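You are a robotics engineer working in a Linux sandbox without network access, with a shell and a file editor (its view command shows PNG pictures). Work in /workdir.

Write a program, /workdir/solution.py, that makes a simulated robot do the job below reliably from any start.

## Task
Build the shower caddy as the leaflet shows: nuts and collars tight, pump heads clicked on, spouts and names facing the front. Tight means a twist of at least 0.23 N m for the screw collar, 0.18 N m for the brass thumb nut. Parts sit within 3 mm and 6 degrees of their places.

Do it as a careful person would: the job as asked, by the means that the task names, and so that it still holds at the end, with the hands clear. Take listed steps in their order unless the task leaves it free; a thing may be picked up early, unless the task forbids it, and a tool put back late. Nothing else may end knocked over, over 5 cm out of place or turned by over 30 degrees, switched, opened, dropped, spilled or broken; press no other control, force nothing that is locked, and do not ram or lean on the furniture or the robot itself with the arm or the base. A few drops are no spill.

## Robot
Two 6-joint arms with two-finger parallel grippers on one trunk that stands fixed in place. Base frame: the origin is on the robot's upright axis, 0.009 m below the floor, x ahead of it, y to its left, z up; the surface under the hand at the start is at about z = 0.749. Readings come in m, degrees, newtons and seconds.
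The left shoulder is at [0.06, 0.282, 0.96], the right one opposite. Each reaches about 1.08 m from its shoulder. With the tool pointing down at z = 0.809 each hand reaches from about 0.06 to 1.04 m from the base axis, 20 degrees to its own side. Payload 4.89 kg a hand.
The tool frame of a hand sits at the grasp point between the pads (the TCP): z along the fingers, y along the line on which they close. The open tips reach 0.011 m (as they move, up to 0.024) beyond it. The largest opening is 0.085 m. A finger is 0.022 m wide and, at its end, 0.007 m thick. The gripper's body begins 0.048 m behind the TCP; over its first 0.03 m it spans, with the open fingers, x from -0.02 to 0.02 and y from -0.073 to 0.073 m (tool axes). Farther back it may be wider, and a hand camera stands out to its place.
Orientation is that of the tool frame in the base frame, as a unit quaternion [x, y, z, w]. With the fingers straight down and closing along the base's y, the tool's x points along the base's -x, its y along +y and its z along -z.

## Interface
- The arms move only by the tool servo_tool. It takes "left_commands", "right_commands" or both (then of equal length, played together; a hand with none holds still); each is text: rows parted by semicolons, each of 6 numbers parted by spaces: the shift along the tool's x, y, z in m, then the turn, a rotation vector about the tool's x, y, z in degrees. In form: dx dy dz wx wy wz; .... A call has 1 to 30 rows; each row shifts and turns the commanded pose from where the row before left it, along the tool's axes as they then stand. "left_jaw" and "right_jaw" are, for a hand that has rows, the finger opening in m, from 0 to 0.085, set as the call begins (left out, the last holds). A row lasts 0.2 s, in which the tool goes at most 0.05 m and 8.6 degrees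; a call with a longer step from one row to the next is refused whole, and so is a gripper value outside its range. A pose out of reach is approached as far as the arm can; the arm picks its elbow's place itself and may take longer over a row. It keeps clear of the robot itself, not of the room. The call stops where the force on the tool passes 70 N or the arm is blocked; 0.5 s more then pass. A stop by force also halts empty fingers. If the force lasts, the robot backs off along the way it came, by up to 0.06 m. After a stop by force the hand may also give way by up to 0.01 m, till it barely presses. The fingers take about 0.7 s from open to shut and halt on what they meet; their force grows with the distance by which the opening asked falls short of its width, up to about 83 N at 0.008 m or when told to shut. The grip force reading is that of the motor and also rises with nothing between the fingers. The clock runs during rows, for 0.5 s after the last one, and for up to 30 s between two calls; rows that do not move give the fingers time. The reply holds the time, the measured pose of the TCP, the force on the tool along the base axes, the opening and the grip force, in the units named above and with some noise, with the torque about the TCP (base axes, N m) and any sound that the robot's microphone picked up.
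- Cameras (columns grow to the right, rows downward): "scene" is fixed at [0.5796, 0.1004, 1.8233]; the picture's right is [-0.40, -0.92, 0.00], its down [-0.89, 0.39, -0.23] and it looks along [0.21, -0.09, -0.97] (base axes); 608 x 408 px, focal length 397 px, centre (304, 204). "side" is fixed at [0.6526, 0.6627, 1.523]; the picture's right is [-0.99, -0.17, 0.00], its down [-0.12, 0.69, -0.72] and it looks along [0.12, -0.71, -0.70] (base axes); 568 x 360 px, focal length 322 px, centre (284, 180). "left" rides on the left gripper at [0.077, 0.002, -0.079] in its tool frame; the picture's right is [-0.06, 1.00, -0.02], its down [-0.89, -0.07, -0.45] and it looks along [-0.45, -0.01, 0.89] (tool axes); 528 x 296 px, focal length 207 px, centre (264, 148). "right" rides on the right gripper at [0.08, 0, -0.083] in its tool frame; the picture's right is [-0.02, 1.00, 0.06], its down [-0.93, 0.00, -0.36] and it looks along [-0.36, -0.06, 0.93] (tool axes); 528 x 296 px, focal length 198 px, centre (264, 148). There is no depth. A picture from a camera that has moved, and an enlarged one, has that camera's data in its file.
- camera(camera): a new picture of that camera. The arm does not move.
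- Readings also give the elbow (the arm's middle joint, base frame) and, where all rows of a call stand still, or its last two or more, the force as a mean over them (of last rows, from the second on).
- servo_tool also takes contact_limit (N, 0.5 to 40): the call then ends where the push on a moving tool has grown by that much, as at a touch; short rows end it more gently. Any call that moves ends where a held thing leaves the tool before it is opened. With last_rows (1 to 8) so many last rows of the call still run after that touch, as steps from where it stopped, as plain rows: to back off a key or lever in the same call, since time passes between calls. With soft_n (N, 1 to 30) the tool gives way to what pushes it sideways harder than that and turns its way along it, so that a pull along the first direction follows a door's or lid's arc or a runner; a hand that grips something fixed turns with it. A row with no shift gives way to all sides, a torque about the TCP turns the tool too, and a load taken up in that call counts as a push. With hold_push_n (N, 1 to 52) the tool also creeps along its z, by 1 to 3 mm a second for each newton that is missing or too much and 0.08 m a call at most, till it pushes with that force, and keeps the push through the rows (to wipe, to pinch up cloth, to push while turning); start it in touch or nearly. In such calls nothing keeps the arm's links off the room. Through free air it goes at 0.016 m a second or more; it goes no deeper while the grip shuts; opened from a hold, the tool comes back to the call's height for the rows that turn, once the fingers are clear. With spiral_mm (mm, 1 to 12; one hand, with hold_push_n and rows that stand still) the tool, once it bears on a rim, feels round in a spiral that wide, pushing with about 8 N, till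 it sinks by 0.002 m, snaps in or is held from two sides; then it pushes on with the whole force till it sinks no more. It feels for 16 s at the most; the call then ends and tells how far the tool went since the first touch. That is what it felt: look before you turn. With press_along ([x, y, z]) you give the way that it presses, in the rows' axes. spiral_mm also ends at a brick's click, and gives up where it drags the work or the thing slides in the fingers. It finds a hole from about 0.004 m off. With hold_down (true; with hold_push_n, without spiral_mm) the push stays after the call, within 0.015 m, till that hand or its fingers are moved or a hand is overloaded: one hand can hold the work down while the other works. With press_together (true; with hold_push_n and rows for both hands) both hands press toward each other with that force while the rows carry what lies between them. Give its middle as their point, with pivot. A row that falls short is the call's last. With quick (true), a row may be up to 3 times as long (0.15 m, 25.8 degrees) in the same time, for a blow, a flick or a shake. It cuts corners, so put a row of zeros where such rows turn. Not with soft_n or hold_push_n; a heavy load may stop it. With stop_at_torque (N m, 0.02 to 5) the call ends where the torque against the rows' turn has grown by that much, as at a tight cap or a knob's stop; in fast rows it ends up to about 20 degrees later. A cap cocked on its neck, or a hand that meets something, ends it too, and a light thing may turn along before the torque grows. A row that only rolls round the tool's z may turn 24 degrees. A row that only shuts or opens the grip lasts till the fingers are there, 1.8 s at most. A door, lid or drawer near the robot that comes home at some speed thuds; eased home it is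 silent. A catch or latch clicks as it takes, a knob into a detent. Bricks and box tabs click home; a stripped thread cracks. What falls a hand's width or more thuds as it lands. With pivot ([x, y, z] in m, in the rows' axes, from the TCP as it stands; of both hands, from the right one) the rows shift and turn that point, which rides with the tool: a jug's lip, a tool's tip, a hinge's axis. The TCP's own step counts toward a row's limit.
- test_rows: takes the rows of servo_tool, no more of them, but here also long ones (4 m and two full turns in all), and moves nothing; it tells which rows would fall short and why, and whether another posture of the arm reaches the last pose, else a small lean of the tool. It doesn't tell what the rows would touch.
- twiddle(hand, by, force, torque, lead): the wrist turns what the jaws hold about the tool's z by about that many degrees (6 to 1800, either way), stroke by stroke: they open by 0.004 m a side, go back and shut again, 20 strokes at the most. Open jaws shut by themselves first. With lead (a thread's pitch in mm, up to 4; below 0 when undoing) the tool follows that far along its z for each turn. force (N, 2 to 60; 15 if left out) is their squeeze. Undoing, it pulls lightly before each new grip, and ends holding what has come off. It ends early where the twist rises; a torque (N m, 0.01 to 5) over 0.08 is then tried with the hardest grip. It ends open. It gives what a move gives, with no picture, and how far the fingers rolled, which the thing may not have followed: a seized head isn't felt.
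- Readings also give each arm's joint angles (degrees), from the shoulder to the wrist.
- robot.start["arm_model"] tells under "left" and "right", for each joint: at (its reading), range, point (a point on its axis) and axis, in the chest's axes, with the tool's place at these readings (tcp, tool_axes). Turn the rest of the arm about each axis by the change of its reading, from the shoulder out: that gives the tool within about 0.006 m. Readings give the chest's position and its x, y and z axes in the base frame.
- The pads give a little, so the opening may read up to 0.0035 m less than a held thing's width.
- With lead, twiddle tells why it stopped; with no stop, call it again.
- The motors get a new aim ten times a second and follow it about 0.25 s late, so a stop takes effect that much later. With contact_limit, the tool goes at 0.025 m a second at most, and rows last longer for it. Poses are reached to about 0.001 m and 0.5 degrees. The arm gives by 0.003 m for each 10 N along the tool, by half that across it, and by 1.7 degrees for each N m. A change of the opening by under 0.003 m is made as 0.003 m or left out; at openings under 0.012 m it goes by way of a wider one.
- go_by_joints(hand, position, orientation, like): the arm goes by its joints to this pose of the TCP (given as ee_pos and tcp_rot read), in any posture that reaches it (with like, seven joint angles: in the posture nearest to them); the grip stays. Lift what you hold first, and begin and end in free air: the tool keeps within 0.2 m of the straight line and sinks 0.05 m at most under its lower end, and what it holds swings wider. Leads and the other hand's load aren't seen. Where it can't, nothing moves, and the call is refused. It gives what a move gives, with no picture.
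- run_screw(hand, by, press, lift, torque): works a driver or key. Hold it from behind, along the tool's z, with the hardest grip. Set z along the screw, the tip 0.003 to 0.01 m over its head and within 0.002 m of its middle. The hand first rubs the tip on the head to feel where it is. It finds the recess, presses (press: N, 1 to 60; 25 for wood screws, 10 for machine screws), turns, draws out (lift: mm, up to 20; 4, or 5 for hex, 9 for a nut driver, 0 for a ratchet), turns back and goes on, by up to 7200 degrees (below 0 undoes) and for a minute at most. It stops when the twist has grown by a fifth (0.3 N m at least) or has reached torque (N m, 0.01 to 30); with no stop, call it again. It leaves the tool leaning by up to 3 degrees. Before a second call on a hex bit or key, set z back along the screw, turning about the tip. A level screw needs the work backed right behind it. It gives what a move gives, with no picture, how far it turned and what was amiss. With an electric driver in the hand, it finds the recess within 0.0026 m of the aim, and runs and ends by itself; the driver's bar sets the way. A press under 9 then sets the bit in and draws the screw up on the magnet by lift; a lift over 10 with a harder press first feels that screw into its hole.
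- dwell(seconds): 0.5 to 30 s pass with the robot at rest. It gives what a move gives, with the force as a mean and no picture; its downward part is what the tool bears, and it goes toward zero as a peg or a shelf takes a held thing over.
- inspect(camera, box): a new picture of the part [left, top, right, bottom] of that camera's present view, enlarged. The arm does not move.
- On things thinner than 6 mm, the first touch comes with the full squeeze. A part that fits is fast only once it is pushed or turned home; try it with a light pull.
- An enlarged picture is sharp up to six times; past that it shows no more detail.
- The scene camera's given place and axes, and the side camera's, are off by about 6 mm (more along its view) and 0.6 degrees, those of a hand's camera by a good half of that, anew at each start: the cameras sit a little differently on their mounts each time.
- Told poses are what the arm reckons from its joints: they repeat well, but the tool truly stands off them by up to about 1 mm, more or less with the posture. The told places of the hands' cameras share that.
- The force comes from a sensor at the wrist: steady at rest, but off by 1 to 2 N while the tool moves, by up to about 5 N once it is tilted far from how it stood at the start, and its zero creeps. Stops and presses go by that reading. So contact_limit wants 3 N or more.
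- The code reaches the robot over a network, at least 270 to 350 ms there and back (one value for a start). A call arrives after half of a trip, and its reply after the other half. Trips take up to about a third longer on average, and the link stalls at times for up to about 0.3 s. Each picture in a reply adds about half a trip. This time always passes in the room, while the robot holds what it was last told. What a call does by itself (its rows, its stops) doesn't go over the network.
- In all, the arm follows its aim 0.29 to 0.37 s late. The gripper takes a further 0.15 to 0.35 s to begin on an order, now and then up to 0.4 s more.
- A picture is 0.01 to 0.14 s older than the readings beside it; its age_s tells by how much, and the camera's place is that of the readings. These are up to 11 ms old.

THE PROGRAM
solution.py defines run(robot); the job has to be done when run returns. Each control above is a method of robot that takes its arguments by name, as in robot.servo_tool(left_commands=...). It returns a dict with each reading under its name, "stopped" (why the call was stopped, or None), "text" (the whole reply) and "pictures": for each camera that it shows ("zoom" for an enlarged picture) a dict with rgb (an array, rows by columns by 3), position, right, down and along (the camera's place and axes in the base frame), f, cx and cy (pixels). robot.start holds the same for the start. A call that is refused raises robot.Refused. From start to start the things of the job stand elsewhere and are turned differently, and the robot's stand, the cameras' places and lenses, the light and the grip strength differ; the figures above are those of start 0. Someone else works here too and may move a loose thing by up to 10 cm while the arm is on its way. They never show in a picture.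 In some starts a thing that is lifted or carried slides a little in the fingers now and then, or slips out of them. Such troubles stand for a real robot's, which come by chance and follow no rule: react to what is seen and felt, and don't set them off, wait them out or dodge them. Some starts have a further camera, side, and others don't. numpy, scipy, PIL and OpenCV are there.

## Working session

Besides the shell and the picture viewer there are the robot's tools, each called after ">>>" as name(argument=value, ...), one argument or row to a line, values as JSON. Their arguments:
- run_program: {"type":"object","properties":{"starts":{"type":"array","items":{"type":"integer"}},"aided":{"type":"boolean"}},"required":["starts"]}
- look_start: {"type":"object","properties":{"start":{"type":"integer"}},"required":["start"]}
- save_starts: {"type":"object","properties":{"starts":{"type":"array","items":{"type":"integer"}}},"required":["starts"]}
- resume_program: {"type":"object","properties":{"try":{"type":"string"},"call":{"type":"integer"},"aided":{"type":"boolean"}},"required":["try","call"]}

Start 0 reads:
time_s: 0.0
left_ee_pos: [0.5925, 0.2871, 1.0732]
left_tcp_rot: [0.0, 1.0, -0.003, 0.0]
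left_contact_force: [0.0, 0.0, 0.0]
left_wrist_torque: [0.0, 0.0, 0.0]
left_finger_gap: 0.0851
left_gripper_force: 0.0
left_joint angles: [-0.3, 6.2, 0.0, 93.7, 99.8, 89.7, -0.2]
left_elbow: [0.1061, 0.413, 1.3829]
right_ee_pos: [0.6462, -0.2477, 1.0558]
right_tcp_rot: [0.0, 1.0, 0.0, 0.0]
right_contact_force: [0.0, 0.0, 0.0]
right_wrist_torque: [0.0, 0.0, 0.0]
right_finger_gap: 0.0851
right_gripper_force: 0.0
right_joint angles: [3.7, 15.1, 0.0, 85.5, 100.7, 90.0, 3.8]
right_elbow: [0.17, -0.406, 1.37]
chest position: [0.0, 0.0, 0.9601]
chest axes: [[1.0, -0.0001, 0.0], [0.0001, 1.0, 0.0], [0.0, 0.0, 1.0]]
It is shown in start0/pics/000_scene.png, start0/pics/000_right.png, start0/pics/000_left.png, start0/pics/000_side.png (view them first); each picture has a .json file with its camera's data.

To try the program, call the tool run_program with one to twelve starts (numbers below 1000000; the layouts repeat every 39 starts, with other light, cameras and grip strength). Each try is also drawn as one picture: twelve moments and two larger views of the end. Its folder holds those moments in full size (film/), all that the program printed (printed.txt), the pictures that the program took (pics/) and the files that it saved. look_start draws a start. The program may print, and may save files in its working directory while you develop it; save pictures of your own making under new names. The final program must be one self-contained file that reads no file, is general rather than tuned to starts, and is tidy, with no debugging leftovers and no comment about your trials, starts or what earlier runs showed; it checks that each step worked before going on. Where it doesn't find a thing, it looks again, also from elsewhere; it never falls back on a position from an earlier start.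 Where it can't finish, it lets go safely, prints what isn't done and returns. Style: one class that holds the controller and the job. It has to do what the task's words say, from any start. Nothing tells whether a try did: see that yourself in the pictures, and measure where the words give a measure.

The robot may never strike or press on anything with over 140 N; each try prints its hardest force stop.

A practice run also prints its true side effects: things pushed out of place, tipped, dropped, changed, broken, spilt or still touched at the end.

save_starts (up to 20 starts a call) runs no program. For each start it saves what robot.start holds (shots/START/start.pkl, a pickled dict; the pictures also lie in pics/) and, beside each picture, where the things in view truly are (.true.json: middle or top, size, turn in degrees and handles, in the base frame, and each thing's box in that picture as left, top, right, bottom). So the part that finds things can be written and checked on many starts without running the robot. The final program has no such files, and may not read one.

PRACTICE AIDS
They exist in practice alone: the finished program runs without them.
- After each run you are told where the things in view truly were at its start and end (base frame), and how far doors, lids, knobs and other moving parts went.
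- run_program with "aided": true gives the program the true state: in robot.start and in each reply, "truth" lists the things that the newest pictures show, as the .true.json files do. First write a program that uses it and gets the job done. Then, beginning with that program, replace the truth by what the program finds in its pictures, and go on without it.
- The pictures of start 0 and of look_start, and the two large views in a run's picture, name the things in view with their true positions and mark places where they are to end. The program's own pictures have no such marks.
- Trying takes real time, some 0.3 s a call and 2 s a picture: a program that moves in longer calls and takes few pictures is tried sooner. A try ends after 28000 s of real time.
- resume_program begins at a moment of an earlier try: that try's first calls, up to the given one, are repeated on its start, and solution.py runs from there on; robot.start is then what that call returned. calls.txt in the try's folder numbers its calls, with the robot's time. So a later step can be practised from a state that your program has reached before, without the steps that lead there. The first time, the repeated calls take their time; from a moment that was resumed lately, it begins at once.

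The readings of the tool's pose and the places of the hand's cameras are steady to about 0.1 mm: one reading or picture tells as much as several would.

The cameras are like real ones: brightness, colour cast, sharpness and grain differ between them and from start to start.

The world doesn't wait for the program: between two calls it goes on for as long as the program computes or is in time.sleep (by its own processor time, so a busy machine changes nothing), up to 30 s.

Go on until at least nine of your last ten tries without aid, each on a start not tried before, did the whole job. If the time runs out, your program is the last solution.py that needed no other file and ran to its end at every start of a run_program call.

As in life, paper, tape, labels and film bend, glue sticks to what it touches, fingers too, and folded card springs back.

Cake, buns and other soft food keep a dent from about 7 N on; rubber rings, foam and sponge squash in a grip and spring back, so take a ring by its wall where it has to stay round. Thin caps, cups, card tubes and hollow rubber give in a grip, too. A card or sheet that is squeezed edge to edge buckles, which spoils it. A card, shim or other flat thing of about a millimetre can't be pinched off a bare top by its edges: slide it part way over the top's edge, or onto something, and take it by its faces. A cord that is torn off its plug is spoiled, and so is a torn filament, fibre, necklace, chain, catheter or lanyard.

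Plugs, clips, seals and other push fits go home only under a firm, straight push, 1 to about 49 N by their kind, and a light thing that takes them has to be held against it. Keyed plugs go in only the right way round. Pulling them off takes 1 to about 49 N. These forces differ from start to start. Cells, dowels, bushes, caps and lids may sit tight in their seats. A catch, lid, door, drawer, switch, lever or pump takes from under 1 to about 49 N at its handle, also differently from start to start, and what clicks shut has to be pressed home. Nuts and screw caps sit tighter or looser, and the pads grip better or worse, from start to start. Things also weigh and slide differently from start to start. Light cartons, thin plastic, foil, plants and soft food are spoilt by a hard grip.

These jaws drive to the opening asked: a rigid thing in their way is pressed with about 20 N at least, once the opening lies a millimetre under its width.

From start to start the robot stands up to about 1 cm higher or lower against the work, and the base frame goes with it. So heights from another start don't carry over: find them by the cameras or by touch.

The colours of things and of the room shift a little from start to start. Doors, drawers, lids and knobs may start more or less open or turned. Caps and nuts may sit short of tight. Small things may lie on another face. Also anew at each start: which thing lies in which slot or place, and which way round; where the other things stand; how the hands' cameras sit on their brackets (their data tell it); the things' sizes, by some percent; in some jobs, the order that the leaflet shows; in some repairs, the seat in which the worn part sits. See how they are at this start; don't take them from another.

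```bash
cd /workdir; ls -laR . | head -60; for f in start0/pics/*.json; do echo $f; cat $f; echo; done; nproc; free -g; python3 -V
```

```text
.:
total 16
drwxr-xr-x  4 agent agent 4096 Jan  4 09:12 .
drwxr-xr-x 22 root  root  4096 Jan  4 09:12 ..
drwxr-xr-x  2 agent agent 4096 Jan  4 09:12 pics
drwxr-xr-x  3 agent agent 4096 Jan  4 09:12 start0

./pics:
total 8
drwxr-xr-x 2 agent agent 4096 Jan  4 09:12 .
drwxr-xr-x 4 agent agent 4096 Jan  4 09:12 ..

./start0:
total 12
drwxr-xr-x 3 agent agent 4096 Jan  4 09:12 .
drwxr-xr-x 4 agent agent 4096 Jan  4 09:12 ..
drwxr-xr-x 2 agent agent 4096 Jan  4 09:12 pics

./start0/pics:
total 1152
drwxr-xr-x 2 agent agent   4096 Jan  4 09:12 .
drwxr-xr-x 3 agent agent   4096 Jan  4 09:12 ..
-rw-r--r-- 1 agent agent    197 Jan  1  1970 000_left.json
-rw-r--r-- 1 agent agent 244804 Jan  1  1970 000_left.png
-rw-r--r-- 1 agent agent    199 Jan  1  1970 000_right.json
-rw-r--r-- 1 agent agent 228568 Jan  1  1970 000_right.png
-rw-r--r-- 1 agent agent    198 Jan  1  1970 000_scene.json
-rw-r--r-- 1 agent agent 362875 Jan  1  1970 000_scene.png
-rw-r--r-- 1 agent agent    196 Jan  1  1970 000_side.json
-rw-r--r-- 1 agent agent 311885 Jan  1  1970 000_side.png
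start0/pics/000_left.json
{"position": [0.515, 0.2901, 1.1517], "right": [0.0636, 0.9978, 0.0181], "down": [0.8916, -0.0649, 0.4482], "along": [0.4483, -0.0123, -0.8938], "f": 207.3, "cx": 264.0, "cy": 148.0, "age_s": 0.05}
start0/pics/000_right.json
{"position": [0.5653, -0.2477, 1.1382], "right": [0.0204, 0.998, -0.0598], "down": [0.9338, 0.0023, 0.3578], "along": [0.3572, -0.0632, -0.9319], "f": 198.1, "cx": 264.0, "cy": 148.0, "age_s": 0.029}
start0/pics/000_scene.json
{"position": [0.5796, 0.1004, 1.8233], "right": [-0.3992, -0.9169, 0.0], "down": [-0.8922, 0.3885, -0.2305], "along": [0.2114, -0.092, -0.9731], "f": 396.6, "cx": 304.0, "cy": 204.0, "age_s": 0.034}
start0/pics/000_side.json
{"position": [0.6526, 0.6627, 1.523], "right": [-0.9854, -0.17, 0.0], "down": [-0.1185, 0.6872, -0.7167], "along": [0.1218, -0.7063, -0.6974], "f": 321.9, "cx": 284.0, "cy": 180.0, "age_s": 0.047}
2
               total        used        free      shared  buff/cache   available
Mem:               3           0           3           0           0           3
Swap:              0           0           0
Python 3.13.15
```

View /workdir/start0/pics/000_scene.png

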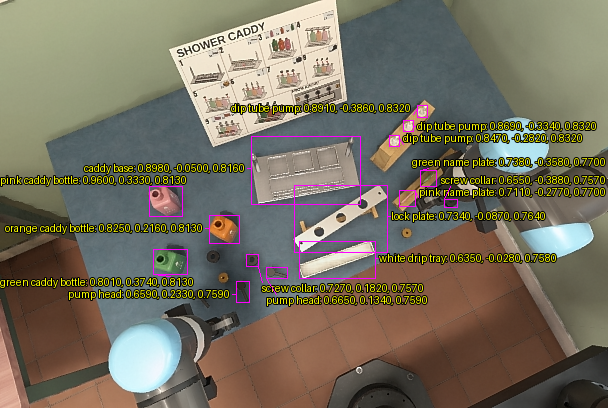

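View /workdir/start0/pics/000_right.png

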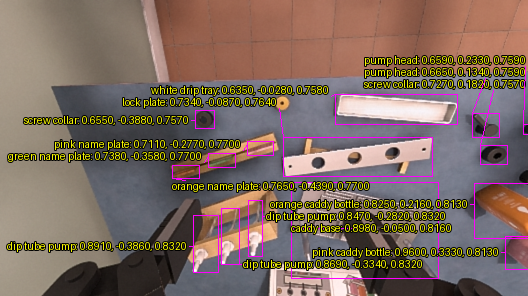

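View /workdir/start0/pics/000_left.png

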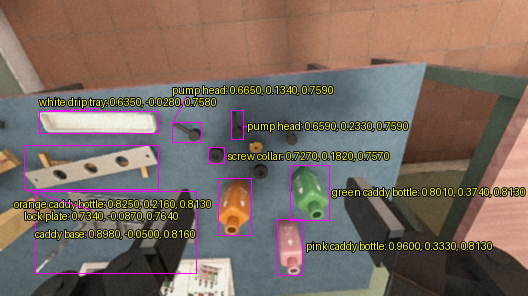

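View /workdir/start0/pics/000_side.png

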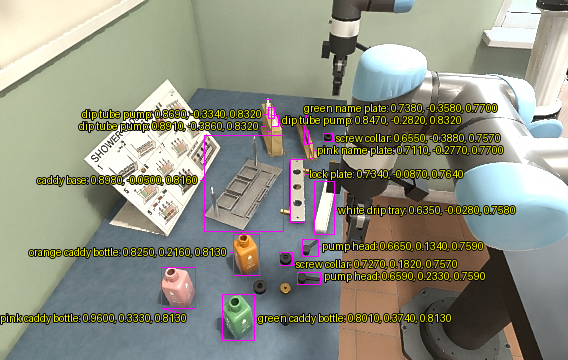

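>>> save_starts(
  starts=[0,1,2,3,4,5,6,7,8,9,10,11,12,13,14,15,16,17,18,19],
)

```text
shots/0: start.pkl, pics/000_scene.true.json, pics/000_right.true.json, pics/000_left.true.json, pics/000_side.true.json
shots/1: start.pkl, pics/000_scene.true.json, pics/000_right.true.json, pics/000_left.true.json, pics/000_side.true.json
shots/2: start.pkl, pics/000_scene.true.json, pics/000_right.true.json, pics/000_left.true.json, pics/000_side.true.json
shots/3: start.pkl, pics/000_scene.true.json, pics/000_right.true.json, pics/000_left.true.json, pics/000_side.true.json
shots/4: start.pkl, pics/000_scene.true.json, pics/000_right.true.json, pics/000_left.true.json, pics/000_side.true.json
shots/5: start.pkl, pics/000_scene.true.json, pics/000_right.true.json, pics/000_left.true.json, pics/000_side.true.json
shots/6: start.pkl, pics/000_scene.true.json, pics/000_right.true.json, pics/000_left.true.json, pics/000_side.true.json
shots/7: start.pkl, pics/000_scene.true.json, pics/000_right.true.json, pics/000_left.true.json, pics/000_side.true.json
shots/8: start.pkl, pics/000_scene.true.json, pics/000_right.true.json, pics/000_left.true.json, pics/000_side.true.json
shots/9: start.pkl, pics/000_scene.true.json, pics/000_right.true.json, pics/000_left.true.json, pics/000_side.true.json
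shots/10: start.pkl, pics/000_scene.true.json, pics/000_right.true.json, pics/000_left.true.json, pics/000_side.true.json
shots/11: start.pkl, pics/000_scene.true.json, pics/000_right.true.json, pics/000_left.true.json, pics/000_side.true.json
shots/12: start.pkl, pics/000_scene.true.json, pics/000_right.true.json, pics/000_left.true.json, pics/000_side.true.json
shots/13: start.pkl, pics/000_scene.true.json, pics/000_right.true.json, pics/000_left.true.json, pics/000_side.true.json
shots/14: start.pkl, pics/000_scene.true.json, pics/000_right.true.json, pics/000_left.true.json, pics/000_side.true.json
shots/15: start.pkl, pics/000_scene.true.json, pics/000_right.true.json, pics/000_left.true.json, pics/000_side.true.json
shots/16: start.pkl, pics/000_scene.true.json, pics/000_right.true.json, pics/000_left.true.json, pics/000_side.true.json
shots/17: start.pkl, pics/000_scene.true.json, pics/000_right.true.json, pics/000_left.true.json, pics/000_side.true.json
shots/18: start.pkl, pics/000_scene.true.json, pics/000_right.true.json, pics/000_left.true.json, pics/000_side.true.json
shots/19: start.pkl, pics/000_scene.true.json, pics/000_right.true.json, pics/000_left.true.json, pics/000_side.true.json
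```

```bash
cd /workdir; ls -R shots | head -40; cat shots/0/pics/*scene*.true.json
```

```text
shots:
0
1
10
11
12
13
14
15
16
17
18
19
2
3
4
5
6
7
8
9

shots/0:
pics
start.pkl

shots/0/pics:
000_left.json
000_left.png
000_left.true.json
000_right.json
000_right.png
000_right.true.json
000_scene.json
000_scene.png
000_scene.true.json
000_side.json
000_side.png
000_side.true.json

{"time_s": 0.0, "things": [{"name": "caddy base", "centre": [0.898, -0.05, 0.816], "size": [0.293, 0.136, 0.134], "yaw": -103.0, "tilt": 0, "foot_top_z": [0.749, 0.883], "box": [251, 136, 360, 204]}, {"name": "green caddy bottle", "centre": [0.801, 0.374, 0.813], "size": [0.049, 0.049, 0.127], "yaw": 141.0, "tilt": 0, "foot_top_z": [0.749, 0.876], "box": [153, 249, 187, 274]}, {"name": "dip tube pump", "centre": [0.847, -0.282, 0.832], "size": [0.024, 0.024, 0.144], "yaw": -121.0, "tilt": 0, "foot_top_z": [0.759, 0.904], "box": [389, 135, 399, 146]}, {"name": "green name plate", "centre": [0.738, -0.358, 0.77], "size": [0.054, 0.004, 0.029], "yaw": -71.0, "tilt": 0, "foot_top_z": [0.755, 0.784], "box": [420, 170, 436, 186]}, {"name": "orange caddy bottle", "centre": [0.825, 0.216, 0.813], "size": [0.049, 0.049, 0.127], "yaw": -49.0, "tilt": 0, "foot_top_z": [0.749, 0.876], "box": [209, 215, 239, 243]}, {"name": "dip tube pump", "centre": [0.869, -0.334, 0.832], "size": [0.024, 0.024, 0.144], "yaw": 146.0, "tilt": 0, "foot_top_z": [0.759, 0.904], "box": [403, 120, 413, 131]}, {"name": "orange name plate", "centre": [0.765, -0.439, 0.77], "size": [0.054, 0.004, 0.029], "yaw": -71.0, "tilt": 0, "foot_top_z": [0.755, 0.784]}, {"name": "pink caddy bottle", "centre": [0.96, 0.333, 0.813], "size": [0.049, 0.049, 0.127], "yaw": -91.0, "tilt": 0, "foot_top_z": [0.749, 0.876], "box": [149, 186, 182, 216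]}, {"name": "dip tube pump", "centre": [0.891, -0.386, 0.832], "size": [0.024, 0.024, 0.144], "yaw": 96.0, "tilt": 0, "foot_top_z": [0.759, 0.904], "box": [417, 105, 427, 117]}, {"name": "pink name plate", "centre": [0.711, -0.277, 0.77], "size": [0.054, 0.004, 0.029], "yaw": 109.0, "tilt": 0, "foot_top_z": [0.755, 0.784], "box": [399, 190, 415, 206]}, {"name": "lock plate", "centre": [0.734, -0.087, 0.764], "size": [0.284, 0.043, 0.006], "yaw": -81.0, "tilt": 0, "foot_top_z": [0.761, 0.767], "box": [294, 185, 387, 252]}, {"name": "white drip tray", "centre": [0.635, -0.028, 0.758], "size": [0.206, 0.037, 0.019], "yaw": -95.0, "tilt": 0, "foot_top_z": [0.749, 0.768], "box": [299, 241, 375, 278]}, {"name": "screw collar", "centre": [0.727, 0.182, 0.757], "size": [0.032, 0.032, 0.015], "yaw": -94.0, "tilt": 0, "foot_top_z": [0.749, 0.765], "box": [246, 254, 258, 266]}, {"name": "pump head", "centre": [0.665, 0.134, 0.759], "size": [0.025, 0.058, 0.02], "yaw": -39.0, "tilt": 0, "foot_top_z": [0.749, 0.769], "box": [266, 267, 287, 278]}, {"name": "screw collar", "centre": [0.655, -0.388, 0.757], "size": [0.032, 0.032, 0.015], "yaw": -75.0, "tilt": 0, "foot_top_z": [0.749, 0.765], "box": [444, 199, 457, 207]}, {"name": "pump head", "centre": [0.659, 0.233, 0.759], "size": [0.025, 0.058, 0.02], "yaw": -88.0, "tilt": 0, "foot_top_z": [0.749, 0.769], "box": [236, 281, 249, 302]}]}
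```

>>> save_starts(
  starts=[20,21,22,23,24,25,26,27,28,29,30,31,32,33,34,35,36,37,38,39],
)

```text
shots/20: start.pkl, pics/000_scene.true.json, pics/000_right.true.json, pics/000_left.true.json, pics/000_side.true.json
shots/21: start.pkl, pics/000_scene.true.json, pics/000_right.true.json, pics/000_left.true.json, pics/000_side.true.json
shots/22: start.pkl, pics/000_scene.true.json, pics/000_right.true.json, pics/000_left.true.json, pics/000_side.true.json
shots/23: start.pkl, pics/000_scene.true.json, pics/000_right.true.json, pics/000_left.true.json, pics/000_side.true.json
shots/24: start.pkl, pics/000_scene.true.json, pics/000_right.true.json, pics/000_left.true.json, pics/000_side.true.json
shots/25: start.pkl, pics/000_scene.true.json, pics/000_right.true.json, pics/000_left.true.json, pics/000_side.true.json
shots/26: start.pkl, pics/000_scene.true.json, pics/000_right.true.json, pics/000_left.true.json, pics/000_side.true.json
shots/27: start.pkl, pics/000_scene.true.json, pics/000_right.true.json, pics/000_left.true.json, pics/000_side.true.json
shots/28: start.pkl, pics/000_scene.true.json, pics/000_right.true.json, pics/000_left.true.json, pics/000_side.true.json
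shots/29: start.pkl, pics/000_scene.true.json, pics/000_right.true.json, pics/000_left.true.json, pics/000_side.true.json
shots/30: start.pkl, pics/000_scene.true.json, pics/000_right.true.json, pics/000_left.true.json, pics/000_side.true.json
shots/31: start.pkl, pics/000_scene.true.json, pics/000_right.true.json, pics/000_left.true.json, pics/000_side.true.json
shots/32: start.pkl, pics/000_scene.true.json, pics/000_right.true.json, pics/000_left.true.json, pics/000_side.true.json
shots/33: start.pkl, pics/000_scene.true.json, pics/000_right.true.json, pics/000_left.true.json, pics/000_side.true.json
shots/34: start.pkl, pics/000_scene.true.json, pics/000_right.true.json, pics/000_left.true.json, pics/000_side.true.json
shots/35: start.pkl, pics/000_scene.true.json, pics/000_right.true.json, pics/000_left.true.json, pics/000_side.true.json
shots/36: start.pkl, pics/000_scene.true.json, pics/000_right.true.json, pics/000_left.true.json, pics/000_side.true.json
shots/37: start.pkl, pics/000_scene.true.json, pics/000_right.true.json, pics/000_left.true.json, pics/000_side.true.json
shots/38: start.pkl, pics/000_scene.true.json, pics/000_right.true.json, pics/000_left.true.json, pics/000_side.true.json
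shots/39: start.pkl, pics/000_scene.true.json, pics/000_right.true.json, pics/000_left.true.json, pics/000_side.true.json
```

```bash
cd /workdir; python3 -c "
import pickle,json,numpy as np
s=pickle.load(open('shots/0/start.pkl','rb'))
for k,v in s.items():
    if k=='pictures':
        for c,p in v.items(): print(c,{a:(b if a!='rgb' else b.shape) for a,b in p.items()})
    else: print(k,v)
"
python3 -c "
import cv2,scipy,numpy,PIL; print(cv2.__version__,scipy.__version__,numpy.__version__,PIL.__version__)"; pip list 2>/dev/null; which gcc g++
```

```text
stopped None
text time_s: 0.0
left_ee_pos: [0.5925, 0.2871, 1.0732]
left_tcp_rot: [0.0, 1.0, -0.003, 0.0]
left_contact_force: [0.0, 0.0, 0.0]
left_wrist_torque: [0.0, 0.0, 0.0]
left_finger_gap: 0.0851
left_gripper_force: 0.0
left_joint angles: [-0.3, 6.2, 0.0, 93.7, 99.8, 89.7, -0.2]
left_elbow: [0.1061, 0.413, 1.3829]
right_ee_pos: [0.6462, -0.2477, 1.0558]
right_tcp_rot: [0.0, 1.0, 0.0, 0.0]
right_contact_force: [0.0, 0.0, 0.0]
right_wrist_torque: [0.0, 0.0, 0.0]
right_finger_gap: 0.0851
right_gripper_force: 0.0
right_joint angles: [3.7, 15.1, 0.0, 85.5, 100.7, 90.0, 3.8]
right_elbow: [0.17, -0.406, 1.37]
chest position: [0.0, 0.0, 0.9601]
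chest axes: [[1.0, -0.0001, 0.0], [0.0001, 1.0, 0.0], [0.0, 0.0, 1.0]]
time_s 0.0
left_ee_pos [0.5925, 0.2871, 1.0732]
left_tcp_rot [0.0, 1.0, -0.003, 0.0]
left_contact_force [0.0, 0.0, 0.0]
left_wrist_torque [0.0, 0.0, 0.0]
left_finger_gap 0.0851
left_gripper_force 0.0
left_joint angles [-0.3, 6.2, 0.0, 93.7, 99.8, 89.7, -0.2]
left_elbow [0.1061, 0.413, 1.3829]
right_ee_pos [0.6462, -0.2477, 1.0558]
right_tcp_rot [0.0, 1.0, 0.0, 0.0]
right_contact_force [0.0, 0.0, 0.0]
right_wrist_torque [0.0, 0.0, 0.0]
right_finger_gap 0.0851
right_gripper_force 0.0
right_joint angles [3.7, 15.1, 0.0, 85.5, 100.7, 90.0, 3.8]
right_elbow [0.17, -0.406, 1.37]
chest position [0.0, 0.0, 0.9601]
chest axes [[1.0, -0.0001, 0.0], [0.0001, 1.0, 0.0], [0.0, 0.0, 1.0]]
scene {'position': array([0.5796, 0.1004, 1.8233]), 'right': array([-0.3992, -0.9169,  0.    ]), 'down': array([-0.8922,  0.3885, -0.2305]), 'along': array([ 0.2114, -0.092 , -0.9731]), 'f': 396.6, 'cx': 304.0, 'cy': 204.0, 'age_s': 0.034, 'rgb': (408, 608, 3)}
right {'position': array([ 0.5653, -0.2477,  1.1382]), 'right': array([ 0.0204,  0.998 , -0.0598]), 'down': array([0.9338, 0.0023, 0.3578]), 'along': array([ 0.3572, -0.0632, -0.9319]), 'f': 198.1, 'cx': 264.0, 'cy': 148.0, 'age_s': 0.029, 'rgb': (296, 528, 3)}
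left {'position': array([0.515 , 0.2901, 1.1517]), 'right': array([0.0636, 0.9978, 0.0181]), 'down': array([ 0.8916, -0.0649,  0.4482]), 'along': array([ 0.4483, -0.0123, -0.8938]), 'f': 207.3, 'cx': 264.0, 'cy': 148.0, 'age_s': 0.05, 'rgb': (296, 528, 3)}
side {'position': array([0.6526, 0.6627, 1.523 ]), 'right': array([-0.9854, -0.17  ,  0.    ]), 'down': array([-0.1185,  0.6872, -0.7167]), 'along': array([ 0.1218, -0.7063, -0.6974]), 'f': 321.9, 'cx': 284.0, 'cy': 180.0, 'age_s': 0.047, 'rgb': (360, 568, 3)}
arm_model {'left': {'at': [-0.25, 6.19, 0.0, 93.67, 99.82, 89.75, -0.23], 'range': [[-170.0, 170.0], [-95.0, 112.0], [0.0, 0.0], [2.0, 164.0], [-66.0, 273.0], [-170.0, 170.0], [-175.0, 175.0]], 'point': [[0.06, 0.42, 0.0], [0.0606, 0.282, 0.0], [0.0606, 0.282, 0.0], [0.1059, 0.4132, 0.4225], [0.4921, 0.4149, 0.3554], [0.4926, 0.2879, 0.3554], [0.5925, 0.2879, 0.2553]], 'axis': [[0.0, 0.0, -1.0], [-0.0044, 1.0, 0.0], [0.0, 0.0, 0.0], [-0.0044, 1.0, 0.0], [0.0044, -1.0, 0.0], [1.0, 0.0044, -0.0008], [0.0008, 0.0045, 1.0]], 'slides': [False, False, False, False, False, False, False], 'tcp': [0.5924, 0.2872, 0.1132], 'tool_axes': [[-1.0, -0.0004, 0.0008], [-0.0004, 1.0, -0.0044], [-0.0008, -0.0045, -1.0]]}, 'right': {'at': [3.72, 15.11, 0.0, 85.54, 100.66, 90.0, 3.75], 'range': [[-170.0, 170.0], [-95.0, 112.0], [0.0, 0.0], [2.0, 164.0], [-66.0, 273.0], [-170.0, 170.0], [-175.0, 175.0]], 'point': [[0.06, -0.42, 0.0], [0.0511, -0.2823, 0.0], [0.0511, -0.2823, 0.0], [0.1701, -0.4058, 0.4103], [0.5546, -0.3808, 0.3378], [0.5463, -0.2541, 0.3378], [0.6461, -0.2476, 0.2378]], 'axis': [[0.0, 0.0, 1.0], [-0.0649, 0.9979, 0.0], [0.0, 0.0, 0.0], [-0.0649, 0.9979, 0.0], [0.0649, -0.9979, 0.0], [-0.9979, -0.0649, -0.0001], [0.0001, 0.0, -1.0]], 'slides': [False, False, False, False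, False, False, False], 'tcp': [0.6461, -0.2476, 0.0958], 'tool_axes': [[-1.0, 0.0005, -0.0001], [0.0005, 1.0, 0.0], [0.0001, 0.0, -1.0]]}}
4.12.0 1.16.1 2.3.5 12.3.0which: no gcc in (/usr/local/sbin:/usr/local/bin:/usr/sbin:/usr/bin:/sbin:/bin)
which: no g++ in (/usr/local/sbin:/usr/local/bin:/usr/sbin:/usr/bin:/sbin:/bin)
```

```bash
cd /workdir; mkdir -p dev view; cat > dev/mont.py <<'E'
import sys,cv2,numpy as np
def mont(files,cols,out,scale=1.0,labels=None):
    ims=[cv2.imread(f) if isinstance(f,str) else f for f in files]
    ims=[cv2.resize(i,None,fx=scale,fy=scale,interpolation=cv2.INTER_CUBIC if scale>1 else cv2.INTER_AREA) for i in ims]
    h=max(i.shape[0] for i in ims);w=max(i.shape[1] for i in ims)
    rows=(len(ims)+cols-1)//cols
    M=np.zeros((rows*h,cols*w,3),np.uint8)
    for k,i in enumerate(ims):
        if i.ndim==2: i=cv2.cvtColor(i,cv2.COLOR_GRAY2BGR)
        i=i.copy()
        if labels: cv2.putText(i,str(labels[k]),(3,16),0,0.55,(0,255,255),2)
        M[k//cols*h:k//cols*h+i.shape[0],k%cols*w:k%cols*w+i.shape[1]]=i
    cv2.imwrite(out,M)
if __name__=='__main__':
    mont(sys.argv[4:],int(sys.argv[2]),sys.argv[1],float(sys.argv[3]),[f.split('/')[-1][:-4] for f in sys.argv[4:]])
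E
python3 -c "
import sys; sys.path.insert(0,'dev')
from mont import mont
mont([f'shots/{i}/pics/000_scene.png' for i in range(1,10)],3,'view/a.png',1,list(range(1,10)))
"
```

```text
(no output)
```

View /workdir/view/a.png

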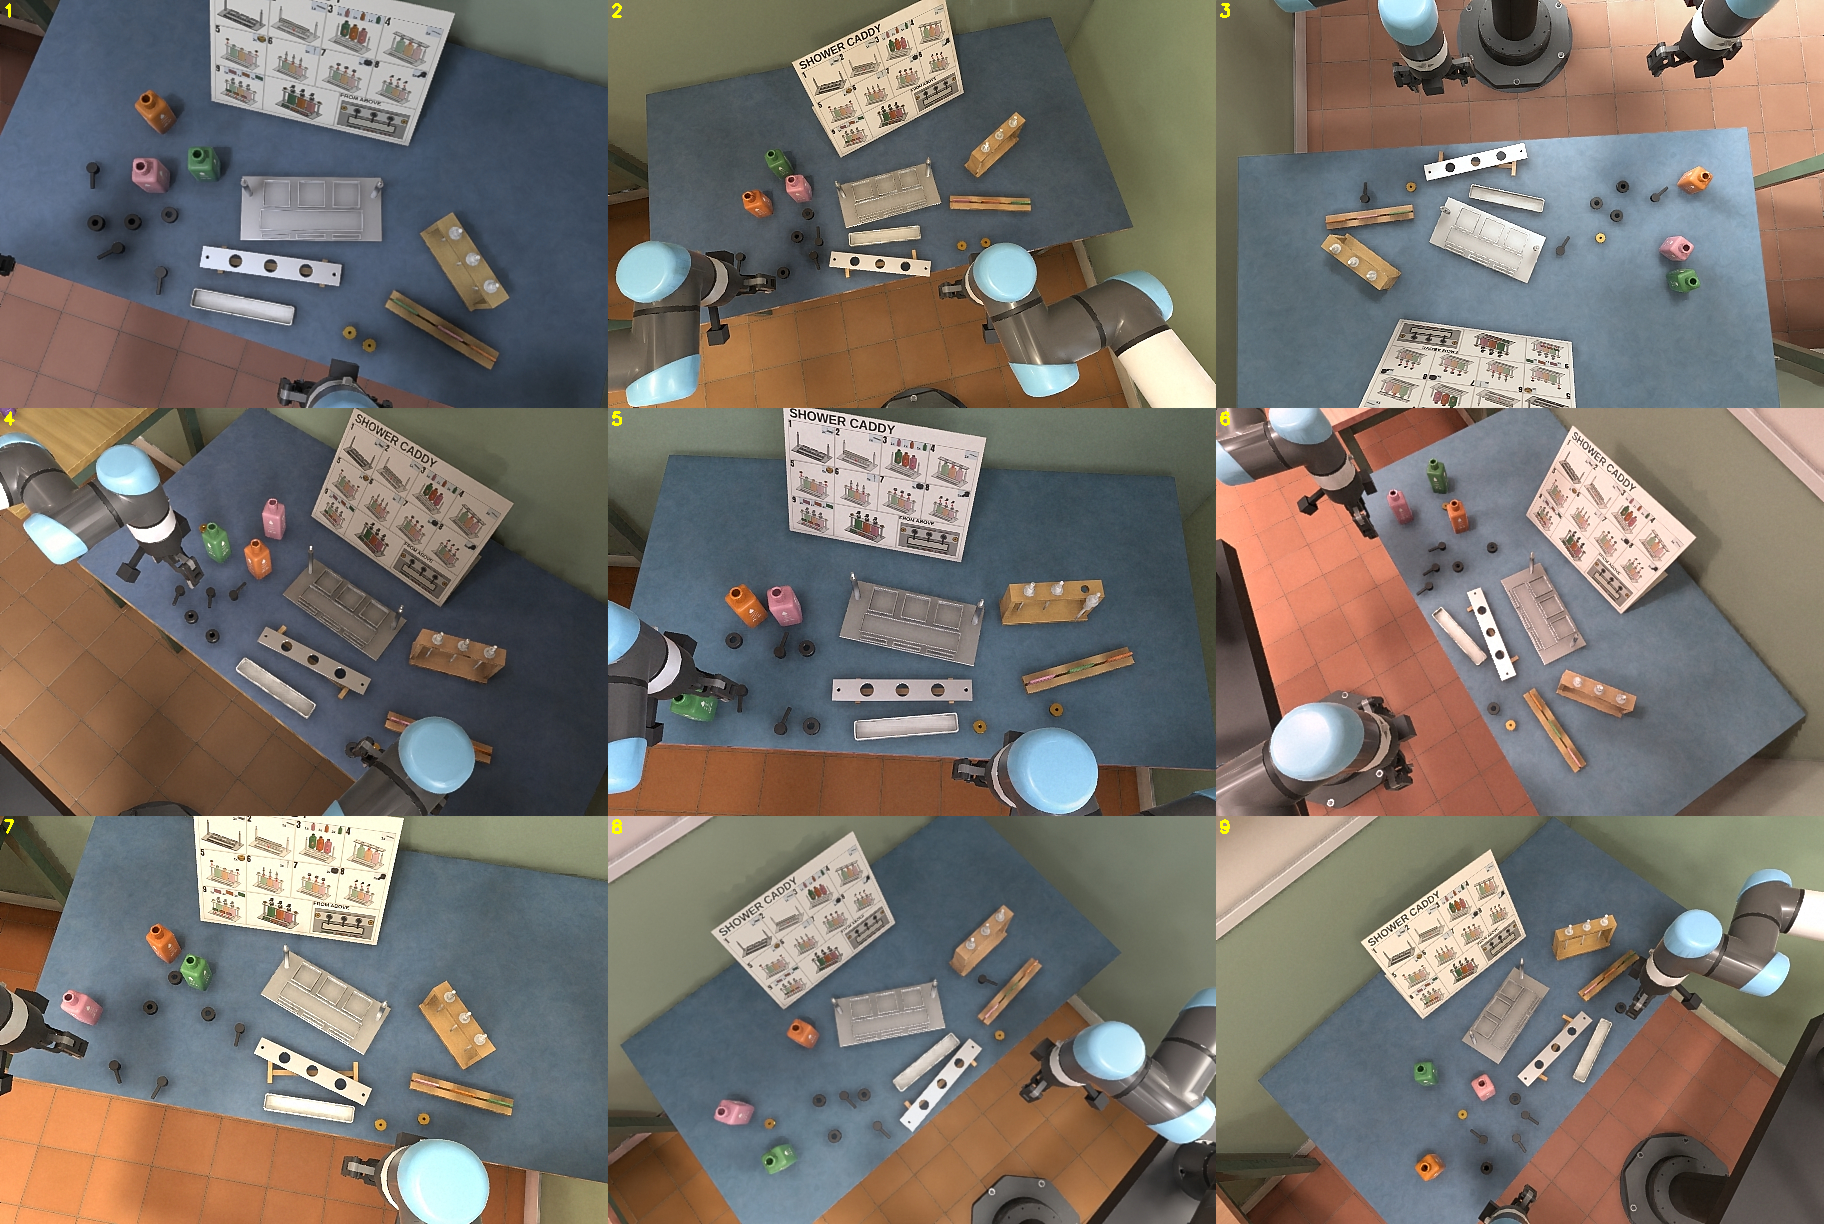

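```bash
cd /workdir; cat > solution.py <<'E'
import numpy as np, json
def run(robot):
    s=robot.start
    print(json.dumps(s.get('truth'),indent=0)[:6000])
    for box in ([165,0,345,150],[170,30,270,110],[240,0,340,80],[185,70,285,150],[250,50,350,130],[245,130,365,210],[290,180,392,280],[365,95,465,215],[200,240,300,310],[140,180,245,280]):
        r=robot.inspect(camera='scene',box=box)
        p=r['pictures']['zoom']
        print({k:(v if k!='rgb' else v.shape) for k,v in p.items()})
    print(r['text'])
    print(r.keys())
    for box in ([200,130,290,235],[255,95,335,165],[220,225,330,305],[150,255,270,345],[280,155,340,240]):
        r=robot.inspect(camera='side',box=box)
E
```

```text
(no output)
```

>>> run_program(
  starts=[0],
  aided=true,
)

```text
start 0: the program ran to its end; ended at 8 s after 15 calls; force stops 0; side effects: none; picture: runs/003_start0/film.png
truly, at the start (base frame, m): caddy base middle [0.898, -0.05, 0.816], turned -103.0 degrees; green caddy bottle middle [0.801, 0.374, 0.813], turned 141.0 degrees; dip tube pump middle [0.847, -0.282, 0.832], turned -121.0 degrees; green name plate middle [0.738, -0.358, 0.77], turned -71.0 degrees; orange caddy bottle middle [0.825, 0.216, 0.813], turned -49.0 degrees; dip tube pump middle [0.869, -0.334, 0.832], turned 146.0 degrees; orange name plate middle [0.765, -0.439, 0.77], turned -71.0 degrees; pink caddy bottle middle [0.96, 0.333, 0.813], turned -91.0 degrees; dip tube pump middle [0.891, -0.386, 0.832], turned 96.0 degrees; pink name plate middle [0.711, -0.277, 0.77], turned 109.0 degrees; lock plate middle [0.734, -0.087, 0.764], turned -81.0 degrees; white drip tray middle [0.635, -0.028, 0.758], turned -95.0 degrees; screw collar middle [0.727, 0.182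, 0.757], turned -94.0 degrees; pump head middle [0.665, 0.134, 0.759], turned -39.0 degrees; screw collar middle [0.655, -0.388, 0.757], turned -75.0 degrees; pump head middle [0.659, 0.233, 0.759], turned -88.0 degrees
truly, at the end (base frame, m): caddy base middle [0.898, -0.05, 0.816], turned -103.0 degrees; green caddy bottle middle [0.801, 0.374, 0.813], turned 141.0 degrees; dip tube pump middle [0.847, -0.282, 0.832], turned -121.0 degrees; green name plate middle [0.738, -0.358, 0.77], turned -71.0 degrees; orange caddy bottle middle [0.825, 0.216, 0.813], turned -49.0 degrees; dip tube pump middle [0.869, -0.334, 0.832], turned 146.0 degrees; orange name plate middle [0.765, -0.439, 0.77], turned -71.0 degrees; pink caddy bottle middle [0.96, 0.333, 0.813], turned -91.0 degrees; dip tube pump middle [0.891, -0.386, 0.832], turned 96.0 degrees; pink name plate middle [0.711, -0.277, 0.77], turned 109.0 degrees; lock plate middle [0.734, -0.087, 0.764], turned -81.0 degrees; white drip tray middle [0.635, -0.028, 0.758], turned -95.0 degrees; screw collar middle [0.727, 0.182, 0.757], turned -94.0 degrees; pump head middle [0.665, 0.134, 0.759], turned -39.0 degrees; screw collar middle [0.655, -0.388, 0.757], turned -75.0 degrees; pump head middle [0.659, 0.233, 0.759], turned -88.0 degrees
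.9, 'age_s': 0.023, 'rgb': (408, 608, 3)}
{'position': array([0.5796, 0.1004, 1.8233]), 'right': array([-0.3992, -0.9169,  0.    ]), 'down': array([-0.8922,  0.3885, -0.2305]), 'along': array([ 0.2114, -0.092 , -0.9731]), 'f': 2022.8, 'cx': 732.4, 'cy': 887.4, 'age_s': 0.043, 'rgb': (408, 608, 3)}
{'position': array([0.5796, 0.1004, 1.8233]), 'right': array([-0.3992, -0.9169,  0.    ]), 'down': array([-0.8922,  0.3885, -0.2305]), 'along': array([ 0.2114, -0.092 , -0.9731]), 'f': 2022.8, 'cx': 375.4, 'cy': 1040.4, 'age_s': 0.04, 'rgb': (408, 608, 3)}
{'position': array([0.5796, 0.1004, 1.8233]), 'right': array([-0.3992, -0.9169,  0.    ]), 'down': array([-0.8922,  0.3885, -0.2305]), 'along': array([ 0.2114, -0.092 , -0.9731]), 'f': 2022.8, 'cx': 655.9, 'cy': 683.4, 'age_s': 0.05, 'rgb': (408, 608, 3)}
{'position': array([0.5796, 0.1004, 1.8233]), 'right': array([-0.3992, -0.9169,  0.    ]), 'down': array([-0.8922,  0.3885, -0.2305]), 'along': array([ 0.2114, -0.092 , -0.9731]), 'f': 2022.8, 'cx': 324.4, 'cy': 785.4, 'age_s': 0.033, 'rgb': (408, 608, 3)}
{'position': array([0.5796, 0.1004, 1.8233]), 'right': array([-0.3992, -0.9169,  0.    ]), 'down': array([-0.8922,  0.3885, -0.2305]), 'along': array([ 0.2114, -0.092 , -0.9731]), 'f': 2009.6, 'cx': 298.9, 'cy': 376.3, 'age_s': 0.043, 'rgb': (408, 608, 3)}
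{'position': array([0.5796, 0.1004, 1.8233]), 'right': array([-0.3992, -0.9169,  0.    ]), 'down': array([-0.8922,  0.3885, -0.2305]), 'along': array([ 0.2114, -0.092 , -0.9731]), 'f': 1618.2, 'cx': 153.0, 'cy': 97.9, 'age_s': 0.042, 'rgb': (408, 608, 3)}
{'position': array([0.5796, 0.1004, 1.8233]), 'right': array([-0.3992, -0.9169,  0.    ]), 'down': array([-0.8922,  0.3885, -0.2305]), 'along': array([ 0.2114, -0.092 , -0.9731]), 'f': 1348.5, 'cx': -73.4, 'cy': 370.6, 'age_s': 0.042, 'rgb': (408, 608, 3)}
{'position': array([0.5796, 0.1004, 1.8233]), 'right': array([-0.3992, -0.9169,  0.    ]), 'down': array([-0.8922,  0.3885, -0.2305]), 'along': array([ 0.2114, -0.092 , -0.9731]), 'f': 2311.8, 'cx': 618.7, 'cy': -209.8, 'age_s': 0.035, 'rgb': (408, 608, 3)}
{'position': array([0.5796, 0.1004, 1.8233]), 'right': array([-0.3992, -0.9169,  0.    ]), 'down': array([-0.8922,  0.3885, -0.2305]), 'along': array([ 0.2114, -0.092 , -0.9731]), 'f': 1618.2, 'cx': 758.9, 'cy': 97.9, 'age_s': 0.035, 'rgb': (408, 608, 3)}
4.08 times; it has an f, cx and cy of its own
dict_keys(['stopped', 'text', '4.08 times; it has an f, cx and cy of its own', 'truth', 'pictures'])
```

```bash
cd /workdir; ls -R runs | head -70; head -c 2500 runs/003_start0/printed.txt; cat runs/003_start0/calls.txt
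```

```text
runs:
003_start0

runs/003_start0:
calls.txt
film
film.png
pics
printed.txt
solution.py

runs/003_start0/film:
00_0s.png
01_0s.png
02_0s.png
03_5s.png
04_5s.png
05_5s.png
06_5s.png
07_5s.png
08_5s.png
09_8s.png
10_8s.png
11_8s.png

runs/003_start0/pics:
000_left.json
000_left.png
000_right.json
000_right.png
000_scene.json
000_scene.png
000_side.json
000_side.png
001_zoom.json
001_zoom.png
002_zoom.json
002_zoom.png
003_zoom.json
003_zoom.png
004_zoom.json
004_zoom.png
005_zoom.json
005_zoom.png
006_zoom.json
006_zoom.png
007_zoom.json
007_zoom.png
008_zoom.json
008_zoom.png
009_zoom.json
009_zoom.png
010_zoom.json
010_zoom.png
011_zoom.json
011_zoom.png
013_zoom.json
013_zoom.png
014_zoom.json
014_zoom.png
015_zoom.json
015_zoom.png
016_zoom.json
016_zoom.png
[
{
"name": "caddy base",
"centre": [
0.898,
-0.05,
0.816
],
"size": [
0.293,
0.136,
0.134
],
"yaw": -103.0,
"tilt": 0,
"foot_top_z": [
0.749,
0.883
]
},
{
"name": "green caddy bottle",
"centre": [
0.801,
0.374,
0.813
],
"size": [
0.049,
0.049,
0.127
],
"yaw": 141.0,
"tilt": 0,
"foot_top_z": [
0.749,
0.876
]
},
{
"name": "dip tube pump",
"centre": [
0.847,
-0.282,
0.832
],
"size": [
0.024,
0.024,
0.144
],
"yaw": -121.0,
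"tilt": 0,
"foot_top_z": [
0.759,
0.904
]
},
{
"name": "green name plate",
"centre": [
0.738,
-0.358,
0.77
],
"size": [
0.054,
0.004,
0.029
],
"yaw": -71.0,
"tilt": 0,
"foot_top_z": [
0.755,
0.784
]
},
{
"name": "orange caddy bottle",
"centre": [
0.825,
0.216,
0.813
],
"size": [
0.049,
0.049,
0.127
],
"yaw": -49.0,
"tilt": 0,
"foot_top_z": [
0.749,
0.876
]
},
{
"name": "dip tube pump",
"centre": [
0.869,
-0.334,
0.832
],
"size": [
0.024,
0.024,
0.144
],
"yaw": 146.0,
"tilt": 0,
"foot_top_z": [
0.759,
0.904
]
},
{
"name": "orange name plate",
"centre": [
0.765,
-0.439,
0.77
],
"size": [
0.054,
0.004,
0.029
],
"yaw": -71.0,
"tilt": 0,
"foot_top_z": [
0.755,
0.784
]
},
{
"name": "pink caddy bottle",
"centre": [
0.96,
0.333,
0.813
],
"size": [
0.049,
0.049,
0.127
],
"yaw": -91.0,
"tilt": 0,
"foot_top_z": [
0.749,
0.876
]
},
{
"name": "dip tube pump",
"centre": [
0.891,
-0.386,
0.832
],
"size": [
0.024,
0.024,
0.144
],
"yaw": 96.0,
"tilt": 0,
"foot_top_z": [
0.759,
0.904
]
},
{
"name": "pink name plate",
"centre": [
0.711,
-0.277,
0.77
],
"size": [
0.054,
0.004,
0.029
],
"yaw": 109.0,
"tilt": 0,
"foot_top_z": [
0.755,
0.784
]
},
{
"name": "lock plate",
"centre": [
0.734,
-0.087,
0.764
],
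"size": [
0.284,
0.043,
0.006
],
"yaw": -81.0,
"tilt": 0,
"foot_top_z": [
0.761,
0.767
]
},
{
"name": "white drip tray",
"centre": [
0.635,
-0.028,
0.758
],
"size": [
0.206,
0.037,
0.019
],
"yaw": -95.0,
"tilt": 0,
"foot_top_z": [
0.749,
0.768
]
},
{
"name": "screw collar",
"centre": [
0.727,
0.182,
0.757
],
"size": [
0.032,
0.032,
0.015
],
"yaw": -94.0,
"tilt": 0,
"foot_top_z": [
0.749,
0.765
]
},
{
"name": "pump head",
"centre": [
0.665,
0.134,
0.759
],
"size": [
0.025,
0.058,
0.02
],
"yaw": -39.0,
"tilt": 0,
"foot_top_z": [
0.749,
0.769
]
},
{
"name": "screw collar",
"centre": [
0.655,
-0.388,
0.757
],
"size": [
0.032,
0.032,
0.015
],
"yaw": -75.0,
"tilt": 0,
"foot_top_z": [
0.749,
0.765
]
},
{
"name": "pump head",
"centre": [
0.659,
0.233,
0.759
],
"size": [
0.025,
0.058,
0.02
],
"yaw": -88.0,
"tilt": 0,
"foot_top_z": [
0.749,
0.769
]
}
]
{'position': array(1 0.2 s inspect
2 0.7 s inspect
3 1.2 s inspect
4 1.8 s inspect
5 2.3 s inspect
6 2.8 s inspect
7 3.3 s inspect
8 3.9 s inspect
9 4.5 s inspect
10 5.0 s inspect
11 5.5 s inspect
12 6.0 s inspect
13 6.6 s inspect
14 7.1 s inspect
15 7.6 s inspect
```

View /workdir/runs/003_start0/film.png

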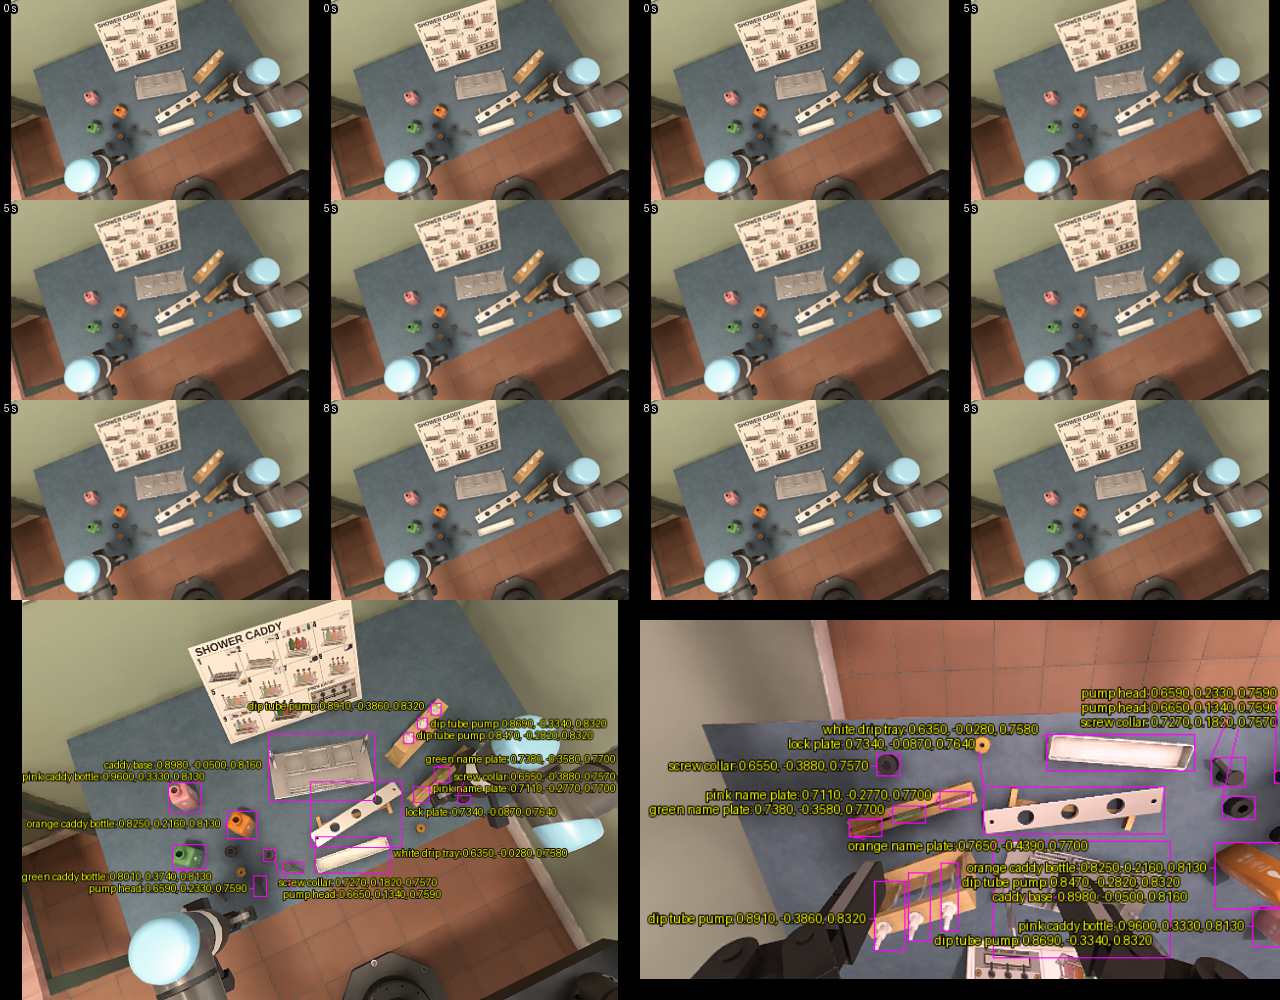

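```bash
cd /workdir; P=runs/003_start0/pics; python3 dev/mont.py view/a.png 2 1.5 $P/002_zoom.png $P/003_zoom.png $P/004_zoom.png $P/005_zoom.png;  python3 dev/mont.py view/b.png 3 1 $P/00[6-9]_zoom.png $P/01*_zoom.png
```

```text
(no output)
```

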